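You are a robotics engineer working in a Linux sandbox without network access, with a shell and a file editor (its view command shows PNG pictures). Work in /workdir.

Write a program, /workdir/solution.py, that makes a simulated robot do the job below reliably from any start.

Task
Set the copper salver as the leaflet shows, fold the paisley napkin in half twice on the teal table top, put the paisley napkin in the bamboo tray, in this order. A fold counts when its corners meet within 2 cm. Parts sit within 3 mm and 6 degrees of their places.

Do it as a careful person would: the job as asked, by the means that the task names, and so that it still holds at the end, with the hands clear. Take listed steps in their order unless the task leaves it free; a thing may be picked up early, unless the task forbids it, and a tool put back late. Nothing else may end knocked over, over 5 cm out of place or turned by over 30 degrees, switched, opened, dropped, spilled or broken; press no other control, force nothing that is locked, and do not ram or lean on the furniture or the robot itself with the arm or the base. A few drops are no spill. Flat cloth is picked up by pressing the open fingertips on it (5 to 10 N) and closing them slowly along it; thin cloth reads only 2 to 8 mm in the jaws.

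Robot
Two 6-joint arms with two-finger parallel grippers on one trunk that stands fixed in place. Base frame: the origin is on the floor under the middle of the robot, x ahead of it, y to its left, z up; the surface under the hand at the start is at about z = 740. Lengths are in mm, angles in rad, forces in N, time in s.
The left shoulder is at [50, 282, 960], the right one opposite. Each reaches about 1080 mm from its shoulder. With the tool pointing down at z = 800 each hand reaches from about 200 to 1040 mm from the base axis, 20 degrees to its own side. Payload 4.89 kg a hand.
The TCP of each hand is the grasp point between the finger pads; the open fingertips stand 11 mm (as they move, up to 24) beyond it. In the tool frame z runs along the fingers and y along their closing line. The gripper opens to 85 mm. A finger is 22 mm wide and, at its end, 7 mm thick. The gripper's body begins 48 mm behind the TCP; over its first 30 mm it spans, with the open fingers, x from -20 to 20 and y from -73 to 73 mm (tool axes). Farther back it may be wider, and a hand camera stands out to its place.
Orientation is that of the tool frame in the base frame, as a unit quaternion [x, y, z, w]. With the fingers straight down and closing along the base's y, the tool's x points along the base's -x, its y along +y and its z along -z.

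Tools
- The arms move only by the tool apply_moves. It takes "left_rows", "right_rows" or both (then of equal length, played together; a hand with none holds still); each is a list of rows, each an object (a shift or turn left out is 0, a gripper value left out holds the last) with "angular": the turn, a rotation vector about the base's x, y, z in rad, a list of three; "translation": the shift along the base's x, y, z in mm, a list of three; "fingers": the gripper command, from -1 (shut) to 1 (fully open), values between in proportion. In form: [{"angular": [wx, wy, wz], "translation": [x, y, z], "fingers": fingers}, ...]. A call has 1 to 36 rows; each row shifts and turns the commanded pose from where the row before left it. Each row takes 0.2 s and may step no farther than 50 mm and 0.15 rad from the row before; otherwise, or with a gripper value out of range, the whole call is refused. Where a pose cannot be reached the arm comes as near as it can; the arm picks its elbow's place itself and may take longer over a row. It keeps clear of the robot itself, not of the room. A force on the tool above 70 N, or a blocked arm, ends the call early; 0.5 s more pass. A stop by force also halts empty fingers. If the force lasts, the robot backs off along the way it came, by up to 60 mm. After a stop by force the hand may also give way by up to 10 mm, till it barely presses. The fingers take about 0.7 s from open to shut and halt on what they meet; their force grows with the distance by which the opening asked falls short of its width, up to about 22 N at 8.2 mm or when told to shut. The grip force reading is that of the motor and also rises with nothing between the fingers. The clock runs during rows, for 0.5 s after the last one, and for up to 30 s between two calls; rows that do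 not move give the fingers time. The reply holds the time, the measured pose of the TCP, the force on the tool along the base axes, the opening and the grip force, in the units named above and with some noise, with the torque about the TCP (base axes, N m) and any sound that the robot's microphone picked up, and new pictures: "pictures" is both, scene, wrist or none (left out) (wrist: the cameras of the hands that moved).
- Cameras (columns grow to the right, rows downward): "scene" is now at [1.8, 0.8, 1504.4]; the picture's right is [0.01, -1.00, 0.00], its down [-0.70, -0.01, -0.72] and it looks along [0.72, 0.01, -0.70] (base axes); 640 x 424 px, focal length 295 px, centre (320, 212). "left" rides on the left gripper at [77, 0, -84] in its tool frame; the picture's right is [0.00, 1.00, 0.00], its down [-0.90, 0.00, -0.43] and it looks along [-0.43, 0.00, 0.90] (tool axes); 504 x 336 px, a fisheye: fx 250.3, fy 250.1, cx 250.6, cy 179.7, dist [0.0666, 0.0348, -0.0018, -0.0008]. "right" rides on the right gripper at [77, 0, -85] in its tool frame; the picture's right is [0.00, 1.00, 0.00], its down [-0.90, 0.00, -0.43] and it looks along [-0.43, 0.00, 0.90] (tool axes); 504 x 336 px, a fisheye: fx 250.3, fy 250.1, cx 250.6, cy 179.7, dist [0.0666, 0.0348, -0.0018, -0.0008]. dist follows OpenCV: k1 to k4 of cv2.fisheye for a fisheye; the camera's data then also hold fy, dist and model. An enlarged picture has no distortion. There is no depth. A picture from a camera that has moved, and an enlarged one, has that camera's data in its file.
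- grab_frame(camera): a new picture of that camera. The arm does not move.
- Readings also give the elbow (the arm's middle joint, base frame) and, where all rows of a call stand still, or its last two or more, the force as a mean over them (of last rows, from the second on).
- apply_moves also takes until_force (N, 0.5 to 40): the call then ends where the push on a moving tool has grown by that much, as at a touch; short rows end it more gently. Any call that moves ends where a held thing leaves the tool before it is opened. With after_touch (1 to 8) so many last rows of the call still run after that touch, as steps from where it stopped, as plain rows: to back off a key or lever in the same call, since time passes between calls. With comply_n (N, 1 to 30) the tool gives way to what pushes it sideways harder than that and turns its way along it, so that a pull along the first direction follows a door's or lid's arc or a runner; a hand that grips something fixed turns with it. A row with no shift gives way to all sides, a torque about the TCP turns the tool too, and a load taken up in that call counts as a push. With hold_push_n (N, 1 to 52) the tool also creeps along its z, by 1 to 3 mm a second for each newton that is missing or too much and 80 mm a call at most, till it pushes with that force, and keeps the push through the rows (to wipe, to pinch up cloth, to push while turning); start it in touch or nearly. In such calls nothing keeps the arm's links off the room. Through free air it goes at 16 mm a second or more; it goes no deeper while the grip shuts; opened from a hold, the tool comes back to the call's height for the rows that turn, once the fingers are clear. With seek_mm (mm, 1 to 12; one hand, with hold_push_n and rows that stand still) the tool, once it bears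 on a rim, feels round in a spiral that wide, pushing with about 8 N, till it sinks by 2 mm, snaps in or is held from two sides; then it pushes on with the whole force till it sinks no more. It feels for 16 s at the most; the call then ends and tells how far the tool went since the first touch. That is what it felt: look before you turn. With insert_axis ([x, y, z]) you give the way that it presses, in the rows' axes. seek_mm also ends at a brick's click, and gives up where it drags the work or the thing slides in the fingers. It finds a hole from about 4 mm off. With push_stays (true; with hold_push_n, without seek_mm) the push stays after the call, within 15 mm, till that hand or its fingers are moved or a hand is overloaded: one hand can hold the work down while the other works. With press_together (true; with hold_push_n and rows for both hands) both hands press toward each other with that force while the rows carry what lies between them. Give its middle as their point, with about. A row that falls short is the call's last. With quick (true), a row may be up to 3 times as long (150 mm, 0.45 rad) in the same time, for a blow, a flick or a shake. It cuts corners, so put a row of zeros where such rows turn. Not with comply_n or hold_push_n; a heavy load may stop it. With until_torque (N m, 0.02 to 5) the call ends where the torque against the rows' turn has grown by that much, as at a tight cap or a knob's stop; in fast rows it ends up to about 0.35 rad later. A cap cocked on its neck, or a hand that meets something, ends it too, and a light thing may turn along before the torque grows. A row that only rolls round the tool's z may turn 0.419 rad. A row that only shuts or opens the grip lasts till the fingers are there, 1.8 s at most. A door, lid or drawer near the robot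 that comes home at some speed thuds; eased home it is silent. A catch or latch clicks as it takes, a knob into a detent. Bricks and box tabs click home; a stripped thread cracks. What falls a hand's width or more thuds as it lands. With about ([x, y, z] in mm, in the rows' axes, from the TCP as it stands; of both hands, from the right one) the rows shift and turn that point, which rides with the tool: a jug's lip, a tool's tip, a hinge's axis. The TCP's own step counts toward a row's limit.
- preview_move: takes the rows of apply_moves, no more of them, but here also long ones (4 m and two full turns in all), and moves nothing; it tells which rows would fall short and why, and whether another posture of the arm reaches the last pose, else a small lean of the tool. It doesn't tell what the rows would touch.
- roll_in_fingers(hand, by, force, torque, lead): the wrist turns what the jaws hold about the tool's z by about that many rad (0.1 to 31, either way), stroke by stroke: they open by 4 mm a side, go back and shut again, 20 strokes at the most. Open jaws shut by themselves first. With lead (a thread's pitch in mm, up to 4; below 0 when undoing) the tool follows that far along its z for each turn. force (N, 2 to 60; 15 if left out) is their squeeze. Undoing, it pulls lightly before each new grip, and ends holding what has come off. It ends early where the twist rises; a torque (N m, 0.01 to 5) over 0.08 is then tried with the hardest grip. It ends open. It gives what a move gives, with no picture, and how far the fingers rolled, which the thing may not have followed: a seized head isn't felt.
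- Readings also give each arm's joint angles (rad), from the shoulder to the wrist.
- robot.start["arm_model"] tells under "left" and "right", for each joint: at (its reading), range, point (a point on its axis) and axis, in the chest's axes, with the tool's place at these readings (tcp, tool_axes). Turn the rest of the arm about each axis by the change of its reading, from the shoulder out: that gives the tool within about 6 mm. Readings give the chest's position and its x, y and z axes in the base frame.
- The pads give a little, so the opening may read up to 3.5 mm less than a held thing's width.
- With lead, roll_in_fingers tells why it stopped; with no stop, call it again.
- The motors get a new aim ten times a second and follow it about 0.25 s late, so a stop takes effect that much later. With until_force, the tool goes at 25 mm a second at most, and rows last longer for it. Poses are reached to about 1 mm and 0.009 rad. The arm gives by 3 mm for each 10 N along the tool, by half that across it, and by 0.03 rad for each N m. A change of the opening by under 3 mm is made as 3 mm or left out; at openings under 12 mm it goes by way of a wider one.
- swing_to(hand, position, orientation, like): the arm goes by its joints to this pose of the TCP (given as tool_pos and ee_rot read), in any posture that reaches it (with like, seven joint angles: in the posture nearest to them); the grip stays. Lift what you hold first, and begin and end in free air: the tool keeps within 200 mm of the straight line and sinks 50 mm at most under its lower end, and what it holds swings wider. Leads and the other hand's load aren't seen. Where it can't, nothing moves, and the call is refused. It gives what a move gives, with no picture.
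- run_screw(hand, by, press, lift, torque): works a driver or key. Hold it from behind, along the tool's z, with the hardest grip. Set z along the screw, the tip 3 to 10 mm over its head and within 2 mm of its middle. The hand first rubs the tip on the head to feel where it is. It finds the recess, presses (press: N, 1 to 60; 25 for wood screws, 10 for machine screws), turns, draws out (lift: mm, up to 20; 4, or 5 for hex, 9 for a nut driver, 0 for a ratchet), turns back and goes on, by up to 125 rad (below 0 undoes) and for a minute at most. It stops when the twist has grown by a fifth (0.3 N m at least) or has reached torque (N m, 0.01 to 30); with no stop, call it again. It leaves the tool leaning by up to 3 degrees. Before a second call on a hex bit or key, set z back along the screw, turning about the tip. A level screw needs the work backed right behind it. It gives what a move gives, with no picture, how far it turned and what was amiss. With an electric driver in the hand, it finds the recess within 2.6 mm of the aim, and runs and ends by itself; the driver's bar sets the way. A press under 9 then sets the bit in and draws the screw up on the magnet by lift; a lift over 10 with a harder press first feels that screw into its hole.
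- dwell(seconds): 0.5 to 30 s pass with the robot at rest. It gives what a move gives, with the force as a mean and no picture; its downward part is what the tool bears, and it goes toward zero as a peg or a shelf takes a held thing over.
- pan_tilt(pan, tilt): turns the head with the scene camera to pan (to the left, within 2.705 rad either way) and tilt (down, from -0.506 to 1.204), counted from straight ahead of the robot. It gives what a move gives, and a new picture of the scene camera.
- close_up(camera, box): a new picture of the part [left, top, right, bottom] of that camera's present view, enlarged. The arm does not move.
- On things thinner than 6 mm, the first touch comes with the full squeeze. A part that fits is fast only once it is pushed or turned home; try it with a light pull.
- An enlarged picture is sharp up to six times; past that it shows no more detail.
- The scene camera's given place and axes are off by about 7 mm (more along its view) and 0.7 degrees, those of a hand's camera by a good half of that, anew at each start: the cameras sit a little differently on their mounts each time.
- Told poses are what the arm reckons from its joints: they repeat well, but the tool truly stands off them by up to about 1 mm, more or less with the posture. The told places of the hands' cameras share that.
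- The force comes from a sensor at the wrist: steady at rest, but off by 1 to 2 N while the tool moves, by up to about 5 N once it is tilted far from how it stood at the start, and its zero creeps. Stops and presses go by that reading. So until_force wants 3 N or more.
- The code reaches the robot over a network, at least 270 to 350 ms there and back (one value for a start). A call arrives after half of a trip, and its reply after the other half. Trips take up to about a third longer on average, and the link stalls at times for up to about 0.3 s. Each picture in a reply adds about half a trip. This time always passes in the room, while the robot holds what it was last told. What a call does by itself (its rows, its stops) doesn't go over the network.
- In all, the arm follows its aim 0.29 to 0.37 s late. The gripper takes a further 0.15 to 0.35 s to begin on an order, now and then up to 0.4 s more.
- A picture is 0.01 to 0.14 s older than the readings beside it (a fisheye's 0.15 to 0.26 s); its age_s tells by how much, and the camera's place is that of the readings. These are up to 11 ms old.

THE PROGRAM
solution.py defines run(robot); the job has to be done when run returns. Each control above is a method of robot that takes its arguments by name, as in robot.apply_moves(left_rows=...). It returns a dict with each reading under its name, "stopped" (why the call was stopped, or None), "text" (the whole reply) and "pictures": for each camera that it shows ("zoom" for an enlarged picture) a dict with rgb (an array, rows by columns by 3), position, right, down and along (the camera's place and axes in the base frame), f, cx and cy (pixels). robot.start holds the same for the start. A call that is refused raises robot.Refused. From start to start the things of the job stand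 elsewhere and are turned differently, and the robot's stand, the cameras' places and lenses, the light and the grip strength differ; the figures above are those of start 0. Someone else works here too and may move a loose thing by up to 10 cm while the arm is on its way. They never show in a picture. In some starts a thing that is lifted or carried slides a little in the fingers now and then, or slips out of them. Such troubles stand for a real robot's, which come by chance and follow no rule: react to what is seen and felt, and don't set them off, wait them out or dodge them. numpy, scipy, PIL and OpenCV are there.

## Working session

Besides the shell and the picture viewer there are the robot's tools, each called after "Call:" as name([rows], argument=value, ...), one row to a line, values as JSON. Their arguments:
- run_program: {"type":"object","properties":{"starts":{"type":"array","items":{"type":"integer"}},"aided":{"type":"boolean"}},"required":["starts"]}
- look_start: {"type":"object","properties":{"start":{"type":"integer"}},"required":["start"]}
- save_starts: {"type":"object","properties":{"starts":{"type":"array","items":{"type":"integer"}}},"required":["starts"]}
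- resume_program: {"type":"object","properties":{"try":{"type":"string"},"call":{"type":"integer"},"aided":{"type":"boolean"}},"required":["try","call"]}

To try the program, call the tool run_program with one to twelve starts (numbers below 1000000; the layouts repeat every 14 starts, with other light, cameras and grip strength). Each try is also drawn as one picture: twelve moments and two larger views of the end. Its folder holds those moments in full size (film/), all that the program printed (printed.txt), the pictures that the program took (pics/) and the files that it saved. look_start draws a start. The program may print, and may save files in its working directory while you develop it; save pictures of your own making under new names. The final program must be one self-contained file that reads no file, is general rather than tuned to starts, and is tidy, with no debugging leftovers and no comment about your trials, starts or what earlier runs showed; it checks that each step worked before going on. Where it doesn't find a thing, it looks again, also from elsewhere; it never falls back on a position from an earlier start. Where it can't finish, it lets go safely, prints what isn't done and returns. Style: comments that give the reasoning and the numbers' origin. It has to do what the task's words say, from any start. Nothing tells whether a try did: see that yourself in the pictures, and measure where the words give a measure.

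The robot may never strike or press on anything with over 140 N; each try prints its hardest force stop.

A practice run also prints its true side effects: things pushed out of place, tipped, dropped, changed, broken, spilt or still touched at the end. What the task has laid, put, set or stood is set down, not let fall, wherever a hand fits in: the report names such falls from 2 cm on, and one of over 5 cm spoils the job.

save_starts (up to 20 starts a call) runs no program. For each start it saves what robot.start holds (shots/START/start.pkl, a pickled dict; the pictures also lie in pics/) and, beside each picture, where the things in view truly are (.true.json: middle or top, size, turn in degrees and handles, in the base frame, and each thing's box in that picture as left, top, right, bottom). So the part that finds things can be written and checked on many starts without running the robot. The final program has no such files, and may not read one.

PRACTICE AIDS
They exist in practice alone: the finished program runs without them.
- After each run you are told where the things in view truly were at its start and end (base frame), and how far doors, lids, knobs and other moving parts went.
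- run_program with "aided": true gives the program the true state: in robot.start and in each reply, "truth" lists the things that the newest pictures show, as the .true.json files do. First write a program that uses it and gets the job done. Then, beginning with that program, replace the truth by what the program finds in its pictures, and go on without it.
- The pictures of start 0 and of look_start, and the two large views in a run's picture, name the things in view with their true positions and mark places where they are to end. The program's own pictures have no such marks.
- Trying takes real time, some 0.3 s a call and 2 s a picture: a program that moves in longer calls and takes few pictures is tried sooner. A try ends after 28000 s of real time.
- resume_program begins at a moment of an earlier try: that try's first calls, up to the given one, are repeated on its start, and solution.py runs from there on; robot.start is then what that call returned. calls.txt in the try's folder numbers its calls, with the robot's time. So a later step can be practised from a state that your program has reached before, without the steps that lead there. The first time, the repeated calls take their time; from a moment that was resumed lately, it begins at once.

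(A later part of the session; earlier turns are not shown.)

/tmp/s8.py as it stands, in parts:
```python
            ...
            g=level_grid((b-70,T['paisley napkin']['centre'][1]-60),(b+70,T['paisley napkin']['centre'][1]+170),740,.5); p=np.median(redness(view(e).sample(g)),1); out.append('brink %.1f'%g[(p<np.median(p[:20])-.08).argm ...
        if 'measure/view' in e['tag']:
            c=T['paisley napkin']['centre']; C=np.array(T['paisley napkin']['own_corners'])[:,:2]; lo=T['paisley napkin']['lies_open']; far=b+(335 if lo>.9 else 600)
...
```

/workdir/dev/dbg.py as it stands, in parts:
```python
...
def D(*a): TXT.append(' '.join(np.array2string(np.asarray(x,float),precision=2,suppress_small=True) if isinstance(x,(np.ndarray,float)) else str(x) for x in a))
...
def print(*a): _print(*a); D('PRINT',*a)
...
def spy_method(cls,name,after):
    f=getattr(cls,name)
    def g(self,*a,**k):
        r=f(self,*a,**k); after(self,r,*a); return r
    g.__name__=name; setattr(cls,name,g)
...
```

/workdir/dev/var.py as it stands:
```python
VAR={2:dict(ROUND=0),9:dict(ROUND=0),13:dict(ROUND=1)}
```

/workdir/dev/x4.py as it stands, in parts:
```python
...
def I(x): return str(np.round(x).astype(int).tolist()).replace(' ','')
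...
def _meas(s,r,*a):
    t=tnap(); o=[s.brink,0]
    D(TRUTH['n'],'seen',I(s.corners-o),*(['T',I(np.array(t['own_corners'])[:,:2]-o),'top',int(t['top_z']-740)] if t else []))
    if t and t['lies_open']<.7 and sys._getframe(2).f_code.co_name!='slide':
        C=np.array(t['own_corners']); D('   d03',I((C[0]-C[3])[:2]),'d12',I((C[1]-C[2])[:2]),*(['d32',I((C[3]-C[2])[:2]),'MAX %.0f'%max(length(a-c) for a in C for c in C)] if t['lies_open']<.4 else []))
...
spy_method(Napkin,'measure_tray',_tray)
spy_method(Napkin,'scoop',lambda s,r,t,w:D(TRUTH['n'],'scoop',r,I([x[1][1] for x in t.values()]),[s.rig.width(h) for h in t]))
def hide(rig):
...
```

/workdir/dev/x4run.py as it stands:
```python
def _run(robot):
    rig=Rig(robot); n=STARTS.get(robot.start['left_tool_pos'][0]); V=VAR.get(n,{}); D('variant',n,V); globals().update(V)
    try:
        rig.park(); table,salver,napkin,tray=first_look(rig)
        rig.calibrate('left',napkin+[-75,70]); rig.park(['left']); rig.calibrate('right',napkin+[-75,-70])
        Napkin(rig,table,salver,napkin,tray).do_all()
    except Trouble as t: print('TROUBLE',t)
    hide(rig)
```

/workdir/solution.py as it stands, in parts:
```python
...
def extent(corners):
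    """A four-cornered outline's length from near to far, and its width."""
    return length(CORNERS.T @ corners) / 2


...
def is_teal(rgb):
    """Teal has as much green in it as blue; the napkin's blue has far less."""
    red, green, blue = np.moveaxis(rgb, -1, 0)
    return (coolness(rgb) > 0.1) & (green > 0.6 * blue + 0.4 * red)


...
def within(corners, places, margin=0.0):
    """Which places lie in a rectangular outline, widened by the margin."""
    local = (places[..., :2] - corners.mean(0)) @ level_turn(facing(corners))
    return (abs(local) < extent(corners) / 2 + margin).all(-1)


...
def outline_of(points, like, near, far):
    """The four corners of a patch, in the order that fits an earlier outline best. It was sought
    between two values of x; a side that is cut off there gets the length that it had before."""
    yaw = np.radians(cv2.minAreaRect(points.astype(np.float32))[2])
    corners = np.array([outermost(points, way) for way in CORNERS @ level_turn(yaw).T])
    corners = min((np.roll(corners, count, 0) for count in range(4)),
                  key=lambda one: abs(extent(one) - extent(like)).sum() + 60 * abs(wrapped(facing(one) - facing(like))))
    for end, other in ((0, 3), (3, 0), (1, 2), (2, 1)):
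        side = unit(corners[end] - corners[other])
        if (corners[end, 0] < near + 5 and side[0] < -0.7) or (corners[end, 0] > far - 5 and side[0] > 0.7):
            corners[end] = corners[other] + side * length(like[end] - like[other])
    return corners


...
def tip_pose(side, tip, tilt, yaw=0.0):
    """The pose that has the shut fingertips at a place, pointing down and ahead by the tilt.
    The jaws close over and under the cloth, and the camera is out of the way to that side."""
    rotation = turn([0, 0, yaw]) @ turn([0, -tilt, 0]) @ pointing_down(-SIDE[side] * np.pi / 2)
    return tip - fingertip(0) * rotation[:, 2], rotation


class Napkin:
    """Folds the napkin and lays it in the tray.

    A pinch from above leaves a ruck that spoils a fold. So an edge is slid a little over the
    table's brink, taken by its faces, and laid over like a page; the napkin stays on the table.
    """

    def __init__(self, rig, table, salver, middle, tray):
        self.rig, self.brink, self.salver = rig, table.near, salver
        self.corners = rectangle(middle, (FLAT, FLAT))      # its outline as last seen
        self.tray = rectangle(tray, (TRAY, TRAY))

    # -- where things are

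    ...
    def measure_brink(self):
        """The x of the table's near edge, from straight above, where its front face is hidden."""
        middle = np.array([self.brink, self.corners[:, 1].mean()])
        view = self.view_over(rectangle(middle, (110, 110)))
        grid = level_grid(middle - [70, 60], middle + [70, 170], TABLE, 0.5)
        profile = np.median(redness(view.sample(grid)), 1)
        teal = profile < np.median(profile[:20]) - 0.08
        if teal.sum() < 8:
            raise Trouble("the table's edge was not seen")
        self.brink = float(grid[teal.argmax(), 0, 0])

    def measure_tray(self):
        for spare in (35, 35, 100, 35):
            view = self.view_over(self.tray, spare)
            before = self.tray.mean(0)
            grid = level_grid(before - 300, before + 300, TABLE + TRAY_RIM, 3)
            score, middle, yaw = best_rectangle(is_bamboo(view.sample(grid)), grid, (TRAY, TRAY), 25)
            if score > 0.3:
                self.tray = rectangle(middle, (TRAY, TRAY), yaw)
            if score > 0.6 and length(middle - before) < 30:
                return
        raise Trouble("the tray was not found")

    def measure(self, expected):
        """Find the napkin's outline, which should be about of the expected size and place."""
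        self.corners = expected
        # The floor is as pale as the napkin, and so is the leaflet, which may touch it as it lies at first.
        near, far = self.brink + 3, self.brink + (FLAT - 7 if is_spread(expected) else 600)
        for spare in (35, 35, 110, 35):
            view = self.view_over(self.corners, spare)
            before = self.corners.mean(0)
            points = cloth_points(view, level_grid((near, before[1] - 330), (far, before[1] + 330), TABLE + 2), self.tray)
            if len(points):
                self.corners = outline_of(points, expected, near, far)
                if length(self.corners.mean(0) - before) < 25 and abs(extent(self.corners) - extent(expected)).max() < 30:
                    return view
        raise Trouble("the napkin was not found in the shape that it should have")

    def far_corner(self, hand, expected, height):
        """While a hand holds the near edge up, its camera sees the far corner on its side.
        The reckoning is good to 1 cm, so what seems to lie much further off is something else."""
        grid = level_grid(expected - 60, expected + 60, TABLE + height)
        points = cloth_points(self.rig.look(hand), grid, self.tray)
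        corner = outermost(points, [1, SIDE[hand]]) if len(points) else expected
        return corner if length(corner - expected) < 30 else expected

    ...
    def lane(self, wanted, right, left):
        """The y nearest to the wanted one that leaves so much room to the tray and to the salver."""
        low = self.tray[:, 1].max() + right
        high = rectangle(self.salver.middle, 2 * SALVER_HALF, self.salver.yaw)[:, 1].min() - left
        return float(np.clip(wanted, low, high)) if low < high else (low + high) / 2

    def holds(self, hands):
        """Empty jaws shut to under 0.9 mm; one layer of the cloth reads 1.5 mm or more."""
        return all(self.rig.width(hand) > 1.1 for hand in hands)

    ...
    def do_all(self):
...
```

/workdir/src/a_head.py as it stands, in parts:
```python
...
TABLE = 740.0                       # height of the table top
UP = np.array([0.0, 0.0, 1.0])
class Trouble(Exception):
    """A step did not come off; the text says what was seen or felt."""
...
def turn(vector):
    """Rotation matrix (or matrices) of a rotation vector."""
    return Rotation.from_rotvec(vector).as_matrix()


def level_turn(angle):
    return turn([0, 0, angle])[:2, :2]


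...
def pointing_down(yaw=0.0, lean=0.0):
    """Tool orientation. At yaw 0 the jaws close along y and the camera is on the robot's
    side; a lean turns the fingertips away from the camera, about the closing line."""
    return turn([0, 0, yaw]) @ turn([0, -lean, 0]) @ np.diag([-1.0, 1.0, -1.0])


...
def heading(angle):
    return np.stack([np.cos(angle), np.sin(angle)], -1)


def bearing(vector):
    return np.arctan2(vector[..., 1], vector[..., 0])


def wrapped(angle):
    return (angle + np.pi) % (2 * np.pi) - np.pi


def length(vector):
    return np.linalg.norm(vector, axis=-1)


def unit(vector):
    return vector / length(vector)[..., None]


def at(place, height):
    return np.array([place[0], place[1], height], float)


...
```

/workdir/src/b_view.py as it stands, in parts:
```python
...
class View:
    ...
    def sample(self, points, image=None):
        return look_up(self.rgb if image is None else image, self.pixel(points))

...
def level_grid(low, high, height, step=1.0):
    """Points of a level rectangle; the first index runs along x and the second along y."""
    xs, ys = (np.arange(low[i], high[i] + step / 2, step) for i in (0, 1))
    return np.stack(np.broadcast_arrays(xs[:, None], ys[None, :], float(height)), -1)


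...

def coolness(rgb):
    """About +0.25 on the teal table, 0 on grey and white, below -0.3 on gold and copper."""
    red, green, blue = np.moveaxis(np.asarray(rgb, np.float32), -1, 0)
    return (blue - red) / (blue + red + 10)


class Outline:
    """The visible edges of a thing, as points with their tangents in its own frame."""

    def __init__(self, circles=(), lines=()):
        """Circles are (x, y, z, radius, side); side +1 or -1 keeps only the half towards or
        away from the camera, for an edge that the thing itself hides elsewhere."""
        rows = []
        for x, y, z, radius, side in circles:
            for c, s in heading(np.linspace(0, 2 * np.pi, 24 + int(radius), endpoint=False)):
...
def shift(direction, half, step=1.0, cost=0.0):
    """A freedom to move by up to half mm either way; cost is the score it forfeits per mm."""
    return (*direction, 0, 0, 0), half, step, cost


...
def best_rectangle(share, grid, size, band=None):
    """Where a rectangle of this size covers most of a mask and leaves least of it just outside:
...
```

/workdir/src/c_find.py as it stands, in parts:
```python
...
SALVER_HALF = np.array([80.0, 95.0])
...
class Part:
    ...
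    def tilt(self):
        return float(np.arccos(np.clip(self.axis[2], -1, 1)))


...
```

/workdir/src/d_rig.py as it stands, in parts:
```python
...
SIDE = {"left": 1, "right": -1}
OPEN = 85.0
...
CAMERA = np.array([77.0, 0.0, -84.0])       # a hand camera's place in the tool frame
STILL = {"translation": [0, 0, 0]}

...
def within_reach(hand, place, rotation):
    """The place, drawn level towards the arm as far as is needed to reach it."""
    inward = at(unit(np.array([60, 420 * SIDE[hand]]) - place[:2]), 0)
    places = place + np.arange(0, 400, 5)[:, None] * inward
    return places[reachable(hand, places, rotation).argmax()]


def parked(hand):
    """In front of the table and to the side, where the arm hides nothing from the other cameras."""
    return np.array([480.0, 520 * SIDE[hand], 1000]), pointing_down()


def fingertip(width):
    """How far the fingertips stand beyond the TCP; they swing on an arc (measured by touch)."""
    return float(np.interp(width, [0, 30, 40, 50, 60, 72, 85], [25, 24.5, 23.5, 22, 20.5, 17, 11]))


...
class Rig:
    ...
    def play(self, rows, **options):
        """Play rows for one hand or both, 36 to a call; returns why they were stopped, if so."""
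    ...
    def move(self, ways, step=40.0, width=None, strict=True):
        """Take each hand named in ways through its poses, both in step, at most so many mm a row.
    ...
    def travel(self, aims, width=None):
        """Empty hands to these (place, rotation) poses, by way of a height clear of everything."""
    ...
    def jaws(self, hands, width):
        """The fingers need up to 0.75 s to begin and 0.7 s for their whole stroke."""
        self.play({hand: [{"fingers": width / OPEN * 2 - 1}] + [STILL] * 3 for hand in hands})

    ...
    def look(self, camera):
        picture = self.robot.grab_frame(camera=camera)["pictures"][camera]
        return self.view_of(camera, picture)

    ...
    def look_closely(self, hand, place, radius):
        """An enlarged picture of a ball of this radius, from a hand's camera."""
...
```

```bash
cd /workdir; for s in 1 2 4 9 10 13; do grep -v -e calib -e ^tray -e ^brink runs/026_start$s/dbg.txt; done
```

```text
variant 1 {}
41 seen [[38,-15],[63,-355],[405,-337],[380,-2]] T [[38,-13],[64,-355],[406,-336],[378,5]] top 2
47 seen [[-28,5],[-20,-337],[322,-336],[314,2]] T [[-22,7],[-16,-336],[326,-336],[318,6]] top 2
53 seen [[-28,6],[-20,-337],[322,-336],[314,3]] T [[-22,7],[-14,-336],[326,-336],[318,6]] top 2
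59 seen [[-28,4],[-20,-337],[322,-336],[314,3]] T [[-20,7],[-14,-336],[326,-336],[318,6]] top 2
65 seen [[-28,5],[-20,-337],[322,-336],[314,2]] T [[-20,7],[-14,-336],[326,-336],[318,6]] top 2
71 seen [[-28,6],[-20,-336],[322,-335],[314,2]] T [[-20,7],[-14,-336],[326,-336],[318,6]] top 2
77 seen [[-27,5],[-21,-337],[321,-335],[315,1]] T [[-20,7],[-14,-336],[326,-336],[318,6]] top 2
PRINT TROUBLE the napkin does not slide to the table's edge
variant 2 {'ROUND': 0}
43 seen [[57,64],[71,-277],[413,-272],[399,62]] T [[56,64],[70,-280],[412,-272],[398,71]] top 2
49 seen [[-27,95],[-19,-247],[323,-247],[315,93]] T [[-22,94],[-16,-249],[324,-250],[314,93]] top 2
55 seen [[-27,95],[-20,-248],[322,-248],[315,93]] T [[-20,95],[-16,-249],[324,-250],[314,93]] top 2
61 seen [[-28,95],[-20,-247],[322,-248],[314,94]] T [[-20,95],[-16,-249],[324,-250],[314,93]] top 2
67 seen [[-28,94],[-20,-247],[322,-248],[314,92]] T [[-20,95],[-16,-249],[324,-250],[314,93]] top 2
73 seen [[-28,95],[-20,-247],[322,-248],[314,92]] T [[-20,95],[-16,-249],[324,-250],[314,93]] top 2
79 seen [[-29,95],[-20,-247],[322,-248],[313,94]] T [[-20,95],[-16,-249],[324,-250],[314,93]] top 2
PRINT TROUBLE the napkin does not slide to the table's edge
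variant 4 {}
41 seen [[90,18],[96,-324],[438,-327],[431,5]] T [[88,18],[96,-325],[436,-325],[430,19]] top 2
47 seen [[-27,22],[-20,-320],[322,-319],[315,23]] T [[-24,22],[-16,-320],[324,-320],[316,24]] top 2
53 seen [[-26,22],[-20,-320],[322,-320],[316,22]] T [[-24,22],[-18,-321],[324,-321],[316,23]] top 2
57 scoop True [6,-304] [2.1, 1.8]
59 far l [211,23] exp [1,0] 1.8
60 far r [220,-319] exp [4,1] T [[12,21],[16,-322],[222,-320],[210,24]] 1.8
65 seen [[46,24],[52,-327],[221,-318],[207,23]] T [[204,22],[212,-317],[222,-320],[208,22]] top 18
   d03 [-4,0] d12 [-9,3]
71 seen [[25,-58],[17,-221],[365,-248],[363,-82]] T [[24,-62],[360,-90],[364,-81],[24,-58]] top 18
   d03 [-1,-4] d12 [-4,-9]
77 seen [[-21,-38],[-21,-205],[328,-208],[318,-42]] T [[-24,-46],[316,-50],[318,-41],[-24,-42]] top 17
81 scoop True [-60,-192] [2.8, 2.1]
83 far l [212,-31] exp [0,11] 2.1
84 far r [219,-199] exp [-3,9] T [[12,-43],[208,-39],[214,-31],[12,-41]] 2.1
89 seen [[42,-25],[70,-206],[228,-195],[211,-30]] T [[214,-35],[208,-37],[212,-29],[212,-36]] top 39
   d03 [2,1] d12 [-4,-8] d32 [0,-7] MAX 9
98 seen [[13,-25],[10,-195],[181,-209],[173,-25]] T [[8,-190],[14,-189],[10,-197],[12,-190]] top 37
   d03 [-3,0] d12 [4,8] d32 [1,7] MAX 9
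104 seen [[-19,-31],[-22,-202],[149,-215],[141,-31]] T [[-24,-197],[-18,-195],[-22,-203],[-22,-197]] top 37
108 scoop True [-116] [4.5]
114 seen [[206,-578],[365,-627],[419,-461],[237,-426]] T [[362,-627],[360,-624],[366,-627],[366,-619]] top 38
   d03 [-5,-8] d12 [-5,3] d32 [1,8] MAX 9
variant 9 {'ROUND': 0}
41 seen [[95,9],[82,-330],[423,-353],[436,-23]] T [[94,11],[82,-333],[422,-353],[436,-9]] top 2
47 seen [[-23,2],[-18,-339],[324,-340],[319,1]] T [[-22,2],[-16,-340],[324,-342],[318,2]] top 2
51 scoop True [-14,-323] [1.6, 1.6]
53 far l [211,1] exp [-2,0] 1.6
54 far r [215,-341] exp [-3,0] T [[12,2],[16,-341],[216,-342],[210,2]] 1.6
59 seen [[52,6],[47,-346],[215,-341],[218,-4]] T [[220,-5],[208,-340],[216,-342],[210,1]] top 19
   d03 [10,-6] d12 [-7,2]
65 seen [[22,-77],[16,-241],[362,-263],[358,-99]] T [[22,-77],[356,-104],[360,-98],[18,-85]] top 19
   d03 [4,8] d12 [-3,-6]
71 seen [[-22,-43],[-22,-208],[325,-209],[315,-43]] T [[-24,-41],[314,-49],[316,-43],[-26,-50]] top 19
75 scoop True [-65,-197] [2.7, 2.0]
77 far l [209,-34] exp [0,9] 2.
78 far r [215,-200] exp [-4,9] T [[12,-41],[206,-39],[208,-33],[10,-49]] 2.
83 seen [[38,-31],[57,-204],[225,-198],[212,-31]] T [[212,-32],[208,-38],[210,-32],[208,-42]] top 36
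   d03 [3,10] d12 [-2,-6] d32 [-1,-10] MAX 10
91 seen [[-24,-31],[-12,-206],[156,-205],[150,-38]] T [[150,-39],[146,-45],[148,-40],[146,-50]] top 36
95 scoop True [-118] [3.1]
101 seen [[162,-611],[333,-612],[338,-442],[172,-437]] T [[172,-440],[176,-446],[170,-446],[176,-460]] top 39
   d03 [-4,20] d12 [5,0] d32 [6,-14] MAX 20
variant 10 {}
41 seen [[68,199],[67,-143],[409,-152],[410,181]] T [[66,199],[66,-144],[407,-151],[407,192]] top 2
47 seen [[-25,206],[-20,-136],[322,-136],[317,206]] T [[-24,207],[-17,-136],[323,-137],[316,207]] top 2
51 scoop True [190,-120] [1.9, 1.5]
53 far l [209,205] exp [-2,-1] 1.5
54 far r [216,-136] exp [0,0] T [[13,206],[15,-136],[217,-137],[210,207]] 1.5
59 seen [[45,210],[49,-142],[217,-135],[208,207]] T [[207,205],[209,-135],[217,-136],[207,207]] top 18
   d03 [0,-2] d12 [-8,1]
65 seen [[23,121],[19,-41],[366,-61],[362,105]] T [[25,121],[361,98],[363,106],[22,121]] top 18
   d03 [3,0] d12 [-2,-8]
71 seen [[-22,97],[-15,-69],[332,-79],[317,87]] T [[-14,94],[316,80],[317,88],[-17,94]] top 17
75 scoop True [75,-57] [2.2, 1.9]
77 far l [212,90] exp [1,3] 1.9
78 far r [218,-75] exp [-8,4] T [[16,96],[212,84],[214,93],[15,96]] 1.9
83 seen [[46,95],[64,-84],[234,-74],[216,89]] T [[220,85],[216,82],[216,90],[210,84]] top 26
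   d03 [10,1] d12 [0,-8] d32 [-6,-6] MAX 11
92 seen [[17,124],[22,-48],[192,-56],[190,125]] T [[17,-43],[22,-40],[20,-48],[27,-43]] top 27
   d03 [-10,0] d12 [2,8] d32 [7,5] MAX 11
98 seen [[-23,125],[-18,-51],[152,-61],[150,121]] T [[-22,-47],[-17,-44],[-18,-52],[-13,-46]] top 27
102 scoop True [37] [3.7]
108 seen [[223,-442],[382,-405],[360,-231],[188,-264]] T [[378,-408],[376,-405],[382,-402],[374,-394]] top 32
   d03 [4,-14] d12 [-6,-3] d32 [-8,8] MAX 15
variant 13 {'ROUND': 1}
43 seen [[73,88],[80,-254],[422,-256],[415,75]] T [[73,89],[79,-254],[420,-255],[414,88]] top 2
49 seen [[-26,86],[-10,-254],[332,-242],[316,99]] T [[-23,87],[-5,-255],[337,-243],[317,101]] top 2
55 seen [[-27,85],[-16,-256],[326,-251],[315,90]] T [[-22,86],[-14,-257],[328,-252],[316,91]] top 2
61 seen [[-27,85],[-19,-256],[323,-254],[315,87]] T [[-22,87],[-16,-256],[325,-255],[316,89]] top 2
67 seen [[-27,86],[-20,-256],[322,-255],[315,87]] T [[-21,87],[-17,-256],[324,-256],[316,88]] top 2
73 seen [[-27,85],[-20,-255],[322,-254],[315,86]] T [[-21,87],[-17,-256],[324,-256],[316,88]] top 2
79 seen [[-27,85],[-20,-255],[322,-254],[315,86]] T [[-21,87],[-17,-256],[324,-256],[316,88]] top 2
PRINT TROUBLE the napkin does not slide to the table's edge
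```

```bash
cd /workdir
cat > src/f_cloth.py <<'E'


# ---------------------------------------------------------------- the napkin: what it looks like

FLAT, HALF = 341.0, 168.0       # the napkin's side, and what a fold with its round crease leaves of it
BORDER = 19.0                   # from the hem to the blue band of the print
TRAY, TRAY_RIM, TRAY_FLOOR = 245.0, 28.0, 5.0       # the tray's side, and its heights over the table
CORNERS = np.array([[-1, 1], [-1, -1], [1, -1], [1, 1]])    # near left, near right, far right, far left


def rectangle(middle, size, yaw=0.0):
    return middle + (CORNERS * np.array(size) / 2) @ level_turn(yaw).T


def extent(corners):
    """A four-cornered outline's length from near to far, and its width."""
    return length(CORNERS.T @ corners) / 2


def is_spread(corners):
    return extent(corners).min() > (FLAT + HALF) / 2


def facing(corners):
    """An outline's yaw, as the mean over its four sides."""
    ahead, left = CORNERS.T @ corners
    return float(bearing(ahead + [left[1], -left[0]]))


def within(corners, places, margin=0.0):
    """Which places lie in a rectangular outline, widened by the margin."""
    local = (places[..., :2] - corners.mean(0)) @ level_turn(facing(corners))
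    return (abs(local) < extent(corners) / 2 + margin).all(-1)


def is_teal(rgb):
    """Teal has as much green in it as blue; the napkin's blue has far less."""
    return (coolness(rgb) > 0.1) & (rgb[..., 1] > 0.6 * rgb[..., 2] + 0.4 * rgb[..., 0])


def is_bamboo(rgb):
    return (blueness(rgb) < -0.13) & (redness(rgb) < 0.18)


def patch_with_most(mask, marks):
    """The connected part of a mask that holds most of the marks; none if that is under 80."""
    labels, _ = ndimage.label(mask)
    votes = np.bincount(labels[marks & mask], minlength=1)
    return (labels == votes.argmax()) & (votes.max() >= 80)


def cloth_points(view, grid, tray):
    """The points of a 1 mm grid that the napkin covers, and those of the blue band on its top layer.

    The napkin is the pale patch with blue on it. Glare takes half of the colour out of the teal,
    so pale is what lies less than 40 % of the way from the napkin's own cream to the teal. In
    shade cream is as yellow as bamboo, so bamboo is ruled out only where the tray is.
    """
    rgb = view.sample(grid)
    cloth = band = np.zeros(grid.shape[:2], bool)
    if is_teal(rgb).any():
        table = np.median(rgb[is_teal(rgb)], 0)
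        lit = rgb.max(-1) > 0.55 * table[1]         # unlike the black fingers
        blue = ndimage.binary_opening((blueness(rgb) > blueness(table) + 0.055) & (redness(rgb) > -0.4) & lit)
        dotted = ndimage.binary_closing(blue, iterations=6)         # the band with its cream dots
        band = patch_with_most(dotted, blue)
    if band.any():
        ground = rgb[ndimage.binary_dilation(band, iterations=5)]
        cream = np.median(ground[ground[:, 1] >= np.percentile(ground[:, 1], 85)], 0)
        pale = (redness(rgb) > 0.6 * redness(cream) + 0.4 * redness(table)) & lit
        pale &= ~(is_bamboo(rgb) & within(tray, grid, 25))
        cloth = patch_with_most(ndimage.binary_opening(ndimage.binary_closing(dotted | pale, iterations=2), iterations=2), band)
    return grid[cloth][:, :2], grid[band][:, :2]


def outermost(points, direction):
    return points[np.argsort(points @ direction)[-3:]].mean(0)


def outline_of(points, like, near, far):
    """The four corners of a patch, in the order that fits an earlier outline best. It was sought
    between two values of x; a side that is cut off there gets the length that it had before."""
    yaw = np.radians(cv2.minAreaRect(points.astype(np.float32))[2])
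    corners = np.array([outermost(points, way) for way in CORNERS @ level_turn(yaw).T])
    corners = min((np.roll(corners, count, 0) for count in range(4)),
                  key=lambda one: abs(extent(one) - extent(like)).sum() + 60 * abs(wrapped(facing(one) - facing(like))))
    for end, other in ((0, 3), (3, 0), (1, 2), (2, 1)):
        side = unit(corners[end] - corners[other])
        if (corners[end, 0] < near + 6 and side[0] < -0.7) or (corners[end, 0] > far - 6 and side[0] > 0.7):
            corners[end] = corners[other] + side * length(like[end] - like[other])
    return corners


# ---------------------------------------------------------------- the napkin: handling it

CLOTH = "right"             # the hand on the tray's side
OVERHANG = 24.0             # the cloth is stiff enough to stand out so far; at 35 mm it hangs down
GAP = 4.0                   # between the fingertips and the table's brink as they take the overhang
TILT = np.radians(60)       # of the tool from the vertical as they do; more is out of the wrist's range
APART = 132.0               # the least distance at which the two hands can work side by side
SLACK = 14.0                # the cloth that stands up from the table to the jaws falls so far ahead


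def tip_pose(side, tip, tilt, yaw=0.0):
    """The pose that has the shut fingertips at a place, pointing down and ahead by the tilt.
    The jaws close over and under the cloth, and the camera is out of the way to that side."""
    rotation = turn([0, 0, yaw]) @ turn([0, -tilt, 0]) @ pointing_down(-SIDE[side] * np.pi / 2)
    return tip - fingertip(0) * rotation[:, 2], rotation


class Napkin:
    """Folds the napkin and lays it in the tray.

    A pinch from above leaves a ruck that spoils a fold. So an edge is slid a little over the
    table's brink, taken by its faces, and laid over like a page, the rest staying on the table.
    """

    def __init__(self, rig, table, salver, middle, tray):
        self.rig, self.brink, self.salver = rig, table.near, salver
        self.corners = rectangle(middle, (FLAT, FLAT))      # the outlines as last seen
        self.tray = rectangle(tray, (TRAY, TRAY))

    # -- where things are

    def watch(self, corners, spare):
        """Bring the camera over an outline. Turned to the right, it has a wide view along x that
        is free of the fingers from 10 degrees right of the vertical to 36 degrees left of it."""
        low, high = corners.min(0) - spare, corners.max(0) + spare
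        height = max(260, (high[1] - low[1]) / 0.9)
        rotation = pointing_down(np.pi / 2)
        place = at(low + [100, 0.19 * height], TABLE + height) - rotation @ CAMERA
        self.rig.travel({CLOTH: (within_reach(CLOTH, place, rotation), rotation), "left": parked("left")}, width=OPEN)

    def measure_brink(self):
        """The x of the table's near edge, from straight above, where its front face is hidden."""
        for aside, span in ((0, 70), (-200, 150)):
            middle = np.array([self.brink, self.corners[:, 1].mean() + aside])
            self.watch(rectangle(middle, (110, 110)), 35)
            grid = level_grid(middle - [span, 60], middle + [span, 170], TABLE, 0.5)
            profile = np.median(redness(self.rig.look(CLOTH).sample(grid)), 1)
            teal = profile < np.median(profile[:20]) - 0.08
            if teal.sum() > 8 and np.median(profile[:20]) > -0.08:
                self.brink = float(grid[teal.argmax(), 0, 0])
                return
        raise Trouble("the table's edge was not seen")

    def measure_tray(self):
        for spare in (35, 35, 110, 35):
            self.watch(self.tray, spare)
            before = self.tray.mean(0)
            grid = level_grid(before - 300, before + 300, TABLE + TRAY_RIM, 3)
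            score, middle, yaw = best_rectangle(is_bamboo(self.rig.look(CLOTH).sample(grid)), grid, (TRAY, TRAY), 25)
            if score > 0.3:
                self.tray = rectangle(middle, (TRAY, TRAY), yaw)
            if score > 0.55 and length(middle - before) < 30:
                return
        raise Trouble("the tray was not found")

    def measure(self, expected):
        """Find the napkin's outline, which should be about the expected one; returns the points
        of its blue band. The floor is as pale as the napkin, and so is the leaflet, which may
        touch it as it lies at first; so the search keeps between the two."""
        near, far = self.brink + 3, self.brink + (FLAT - 6 if is_spread(expected) else 600)
        self.corners = expected
        for spare in (35, 35, 110, 35):
            self.watch(self.corners, spare)
            before = self.corners.mean(0)
            view = self.rig.look_closely(CLOTH, at(before, TABLE), extent(expected).max() * 0.6 + 2 * spare - 30)
            grid = level_grid((near, before[1] - 330), (far, before[1] + 330), TABLE + 2)
            points, band = cloth_points(view, grid, self.tray)
            if len(points):
                self.corners = outline_of(points, expected, near, far)
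                if length(self.corners.mean(0) - before) < 25 and abs(extent(self.corners) - extent(expected)).max() < 30:
                    return band
        raise Trouble("the napkin was not found in the shape that it should have")

    def far_corner(self, hand, expected, height):
        """While a hand holds the near edge up, its camera sees the far corner on its side.
        The reckoning is good to 1 cm, so what seems to lie much further off is something else."""
        view = self.rig.look_closely(hand, at(expected, TABLE), 80)
        points, _ = cloth_points(view, level_grid(expected - 70, expected + 70, TABLE + height), self.tray)
        corner = outermost(points, [1, SIDE[hand]]) if len(points) else expected
        return corner if length(corner - expected) < 30 else expected

    def lane(self, wanted, right, left):
        """The y nearest to the wanted one that leaves so much room to the tray and to the salver."""
        low = self.tray[:, 1].max() + right
        high = rectangle(self.salver.middle, 2 * SALVER_HALF, self.salver.yaw)[:, 1].min() - left
        return float(np.clip(wanted, low, high)) if low < high else (low + high) / 2

    def squared(self, near, y):
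        """The outline as it would lie square to the table, with its near edge at that x. The napkin
        is cut a degree askew; spread out, its edges matter, as both corners must overhang alike."""
        corners = self.corners - self.corners.mean(0)
        yaw = bearing(corners[3] - corners[2]) - np.pi / 2 if is_spread(corners) else facing(corners)
        corners = corners @ level_turn(yaw)
        return corners + [near - corners[:2, 0].mean(), y]

    # -- sliding

    def drag(self, aim):
        """Slide the napkin under pressing fingertips till its outline is the aim, and look.

        It clings to itself more than to the table, so folded layers go together under one open
        hand. Spread out it would wrinkle, so both hands draw it, near its sides.
        """
        rig, corners = self.rig, self.corners
        yaw, middle = facing(corners), corners.mean(0)
        swing, way = wrapped(facing(aim) - yaw), aim.mean(0) - middle
        if is_spread(corners):
            inset = OVERHANG + 25 if way[0] < 5 else FLAT / 2
            spots = {hand: (corner + level_turn(yaw) @ [inset, -25 * SIDE[hand]], yaw - SIDE[hand] * np.pi / 2)
                     for hand, corner in zip(SIDE, corners)}
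            width, push = 0, 6
        else:
            spots, width, push = {CLOTH: (middle, -swing / 2)}, OPEN, 8
        # The push is taken up at 16 mm a second, so the fingertips start only 8 mm up.
        height = TABLE + TRAY_FLOOR * within(self.tray, middle) + fingertip(width) + 8
        rig.travel({hand: (at(spot, height), pointing_down(own)) for hand, (spot, own) in spots.items()}, width=width)
        shares = np.linspace(0, 1, 3 + int(max(length(way) / 8, abs(swing) / 0.07)))
        rows = {}
        for hand, (spot, _) in spots.items():
            track = [share * way + level_turn(share * swing) @ (spot - middle) for share in shares]
            rows[hand] = [{"translation": [*step, 0], "angular": [0, 0, swing * shares[1]]}
                          for step in np.diff(track, axis=0).tolist()] + [STILL]
        problem = rig.play({hand: [STILL] * 5 for hand in spots}, hold_push_n=push) or rig.play(rows, hold_push_n=push)
        self.rise(spots, 45)
        if problem:
            raise Trouble(problem)
        self.measure(aim)

    def rise(self, hands, by):
        self.rig.move({hand: [(self.rig.place(hand) + by * UP, None)] for hand in hands}, step=15, strict=False)

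    def turn_left(self, quarters, y):
        """Turn the folded napkin so that another side faces the robot, all of it on the table."""
        self.corners = np.roll(self.corners, quarters, 0)
        self.drag(self.squared(self.brink + 12, y))

    def slide_to_brink(self, y):
        """A push of a few mm is lost in the cloth's give, so too much overhang is taken well back."""
        for _ in range(7):
            miss = self.squared(self.brink - OVERHANG, y) - self.corners
            if abs(miss[:2, 0].mean()) < 4 and abs(miss[:2, 0]).max() < 6 and abs(miss[:2, 1].mean()) < 15 \
                    and abs(miss[3, 1] - miss[0, 1]) < 12:
                return
            self.drag(self.squared(self.brink - (5 if miss[:2, 0].mean() > 4 else OVERHANG), y))
        raise Trouble("the napkin does not slide to the table's edge")

    # -- lifting

    def holds(self, hand):
        """Empty jaws shut to under 0.9 mm; one layer of the cloth reads 1.5 mm or more."""
        return 1.1 < self.rig.width(hand) < 25

    def take_edge(self, y, grips, width):
        """Slide the napkin to the brink at that y and shut the jaws over and under its overhang.
        From its outline, grips gives each hand's camera side and y. Returns the fingertips' places."""
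        rig = self.rig
        for _ in range(3):
            self.slide_to_brink(y)
            tips = {hand: (side, np.array([self.brink - GAP, own, TABLE - 1]))
                    for hand, (side, own) in grips(self.corners).items()}
            ways = {hand: [tip_pose(side, tip + [-30, 0, 90], TILT / 2), tip_pose(side, tip - [40, 0, 0], TILT)]
                    for hand, (side, tip) in tips.items()}
            rig.travel({hand: way[0] for hand, way in ways.items()}, width=width)
            rig.move({hand: way[1:] for hand, way in ways.items()}, step=30)
            rig.move({hand: [tip_pose(side, tip, TILT)] for hand, (side, tip) in tips.items()}, step=10)
            rig.jaws(tips, 0)
            if all(map(self.holds, tips)):
                return {hand: tip for hand, (_, tip) in tips.items()}
            print("Again: the jaws missed the napkin's edge")
            rig.jaws(tips, width)
            rig.move({hand: way[::-1] for hand, way in ways.items()}, step=15, strict=False)
            self.measure(self.corners)
        raise Trouble("the napkin's edge was not caught")

    def release(self, hands):
        """Open, and rise out of the cloth; Trouble if it had left the jaws before."""
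        kept = all(map(self.holds, hands))
        self.rig.jaws(hands, 50)
        self.rise(hands, 70)
        return kept

    def fold(self, y):
        """Lay the near edge on the far one, with the napkin's middle at that y."""
        first = is_spread(self.corners)
        inset = 16 if first else 22         # a finger is 22 mm wide; the strip's two hems may differ by 6 mm

        def grips(corners):
            left = corners[0, 1] - inset
            return {"left": ("left", left), "right": ("right", min(corners[1, 1] + inset, left - APART))}

        def follow(places, marks):
            """Marks are the fingertips' offsets from their places, and the share of the tilt left."""
            self.rig.move({hand: [tip_pose(hand, places[hand] + mark[:3], mark[3] * TILT) for mark in marks]
                           for hand in SIDE}, step=15, strict=False)

        tips = self.take_edge(y, grips, 55 if first else 65)
        held, far = dict(zip(SIDE, self.corners)), dict(zip(SIDE, self.corners[::-1]))
        # Up and a little back: that draws the far edge 106 mm nearer, into easy reach, and leaves
        # the lifted half taut. The strip's far corner on the right is its crease, 12 mm high.
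        follow(tips, np.array([(-10, 0, 25, 0.85), (-28, 0, 70, 0.6), (-47, 0, 125, 0.45), (23, 0, 150, 0.3)]))
        far = {hand: self.far_corner(hand, far[hand] - [106, 0], 2 if first or hand == "left" else 12) for hand in SIDE}
        # Then over and down, stopping short by the cloth in the jaws and by the slack. The hands
        # keep their distance; of the strip's corners, the left ones are the napkin's own.
        aside = np.mean([far[hand][1] - held[hand][1] for hand in (SIDE if first else ["left"])])
        ends = {hand: np.array([far[hand][0] - (tip[0] - held[hand][0]) - SLACK, tip[1], TABLE])
                for hand, tip in tips.items()}
        follow(ends, np.array([(-back, aside * (1 - back / 160), z, share)
                               for back, z, share in ((130, 135, 0.15), (70, 100, 0), (20, 45, 0), (0, 10, 0))]))
        self.release(SIDE)
        band = self.measure(np.array([far["left"] - [HALF, 0], far["right"] - [HALF, 0], far["right"], far["left"]]))
        for hand in SIDE if first else ["left"]:
            outward = level_turn(facing(self.corners)) @ [1, SIDE[hand]]
            apart = length(outermost(band, outward) + BORDER * outward - far[hand])
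            if apart > 20 + 5:      # the task's 2 cm, and this measurement's error
                raise Trouble(f"the fold's corners lie {apart:.0f} mm apart")

    def fold_once(self):
        self.measure_brink()
        self.measure_tray()
        self.measure(self.corners)
        # The strip's corners will sweep 20 mm past its ends as it is turned.
        self.fold(self.lane(self.corners[:, 1].mean(), FLAT / 2 + 45, FLAT / 2 + 45))

    def fold_again(self):
        y = self.lane(self.corners[:, 1].mean(), FLAT / 2 + 45, FLAT / 2 + 45)
        self.turn_left(1, y)
        # Near the robot's middle both arms reach; each camera stands out 100 mm to the side.
        self.fold(self.lane(np.clip(y, -120, -20), HALF / 2 + 100, HALF / 2 + 100))

    def lay_in_tray(self):
        """Held by its open edge, the corners cannot shift. Hanging free it would fan out, so it
        is drawn low, round to the right and over the tray's left rim, with its crease trailing."""
        self.measure_tray()
        y = self.lane(self.corners[:, 1].mean(), HALF / 2 + 130, HALF / 2 + 50)
        self.turn_left(2, y)
        tip = self.take_edge(y, lambda corners: {CLOTH: ("left", corners[:2, 1].mean())}, 75)[CLOTH]
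        yaw = facing(self.tray) + np.pi / 2
        end = self.tray.mean(0) - 57 * heading(yaw)     # the hem falls 30 mm beyond the fingertips
        marks = [(tip + [-10, 0, 25], 0.9, 0), (tip + [10, 0, 110], 0.7, 0.1)]
        marks += [(at(end + back * heading(yaw), TABLE + z), share, yaw)
                  for back, z, share in ((230, 110, 0.5), (150, 80, 0.5), (40, 69, 0.3), (0, TRAY_FLOOR + 14, 0))]
        self.rig.move({CLOTH: [tip_pose("left", place, share * TILT, own) for place, share, own in marks]},
                      step=15, strict=False)
        self.release([CLOTH])
        self.measure(rectangle(self.tray.mean(0), extent(self.corners), yaw))
        self.measure_tray()
        if not within(self.tray, self.corners, 0).all():
            raise Trouble("the napkin does not lie wholly in the tray")
E
python3 - <<'E'
p='/workdir/src/b_view.py'; s=open(p).read()
a=s.index('def coolness'); b=s.index('class Outline')
s=s[:a]+'''def contrast(rgb, first, second):
    """How much one colour channel outweighs another, whatever the brightness."""
    first, second = (np.asarray(rgb, np.float32)[..., channel] for channel in (first, second))
    return (first - second) / (first + second + 10)


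def coolness(rgb):
    """About +0.25 on the teal table, 0 on grey and white, below -0.3 on gold and copper."""
    return contrast(rgb, 2, 0)


def redness(rgb):
    """About -0.25 on the teal table, 0 on cream and on the floor, over 0.3 on red and copper."""
    return contrast(rgb, 0, 1)


def blueness(rgb):
    """About 0.03 on the teal table, 0.15 on the blue print, -0.06 on cream and -0.2 on bamboo."""
    return contrast(rgb, 2, 1)


'''+s[b:]
open(p,'w').write(s)
p='/workdir/dev/x4.py'; s=open(p).read()
s=s.replace("sys._getframe(2).f_code.co_name!='slide'","sys._getframe(3).f_code.co_name!='slide_to_brink'")
s=s.replace("    if t and t['lies_open']<.7","    if sys._getframe(2).f_code.co_name=='fold': D('   top',*[I(outermost(r,w)+BORDER*w-o) for w in (level_turn(facing(s.corners))@[1,k] for k in (1,-1))])\n    if t and t['lies_open']<.7")
s=s.replace("spy_method(Napkin,'scoop',lambda s,r,t,w:D(TRUTH['n'],'scoop',r,I([x[1][1] for x in t.values()]),[s.rig.width(h) for h in t]))","spy_method(Napkin,'take_edge',lambda s,r,*a:D(TRUTH['n'],'scoop',[s.rig.width(h) for h in r]))")
open(p,'w').write(s)
p='/workdir/dev/x4run.py'; s=open(p).read()
s=s.replace("Napkin(rig,table,salver,napkin,tray).do_all()","N=Napkin(rig,table,salver,napkin,tray); N.fold_once(); N.fold_again(); N.lay_in_tray()")
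open(p,'w').write(s)
E
sed -i "s/'measure\/view'/'measure\/'/; s/P=cloth_points(\(.*\),tr);/P,B=cloth_points(\1,tr);/" /tmp/s8.py; python3 /tmp/s8.py; echo "VAR={}" > dev/var.py; dev/mk.sh dev/dbg.py dev/var.py dev/x4.py dev/x4run.py
```

```text
runs/025_start0 brink 588.0 41:341x336 47:341x341 53:[ 0 -1] 54:[-2  1] 56:None 57:None 62:166x345 68:340x164 74:341x166 80:341x165 86:[-2  0] 89:None 95:159x180 97:162x173 99:161x170 107:167x167 113:167x167 123:183x160
runs/025_start3 brink 639.5 43:341x338 49:341x340 55:[-4  0] 56:[0 2] 58:None 59:None 64:164x346 70:340x163 76:341x164 82:[-4 -1] 85:None 91:168x171 99:167x166 109:165x176
runs/025_start5 brink 590.0 41:341x337 43:341x336 49:341x341 55:[-1 -2] 56:[1 2] 58:None 59:None 64:163x345 70:339x164 76:341x163 82:[-2 -2] 85:None 91:169x174 99:167x175 105:167x175 115:170x172
runs/025_start8 brink 588.0 43:341x335 49:342x340 55:[57 57] 56:[-2  2] 58:None 59:[-1  2] 64:156x353 66:166x343 68:160x348 70:156x354
```

```bash
cd /workdir; ls; ls src dev; wc -l src/*.py; cat dev/mk.sh
```

```text
dev
m0.png
m1.png
m2.png
pics
runs
shots
solution.py
src
start0
dev:
best0.npy
best1.npy
best10.npy
best11.npy
best12.npy
best13.npy
best2.npy
best3.npy
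best4.npy
best5.npy
best6.npy
best7.npy
best8.npy
best9.npy
cl.py
clh.py
dbg.py
ds.py
e1.py
e2.py
e3.py
e4.py
e5.py
e6.py
err0.npy
err1.npy
err10.npy
err11.npy
err12.npy
err13.npy
err2.npy
err3.npy
err4.npy
err5.npy
err6.npy
err7.npy
err8.npy
err9.npy
f1.py
f2.py
geo.py
lib0.py
mk.sh
mont.py
multi.py
p1.py
rp.py
show.py
t1.py
var.py
x1.py
x2.py
x3.py
x4.py
x4run.py
xh.py

src:
a_head.py
b_view.py
c_find.py
d_rig.py
e_tea.py
f_cloth.py
z_run.py
   86 src/a_head.py
  256 src/b_view.py
  180 src/c_find.py
  195 src/d_rig.py
  420 src/e_tea.py
  351 src/f_cloth.py
   45 src/z_run.py
 1533 total
#!/bin/sh
# usage: dev/mk.sh [extra dev files]  -> solution.py
cd /workdir; cat src/*.py "$@" > solution.py; python3 -c "import solution"; rm -rf __pycache__
```

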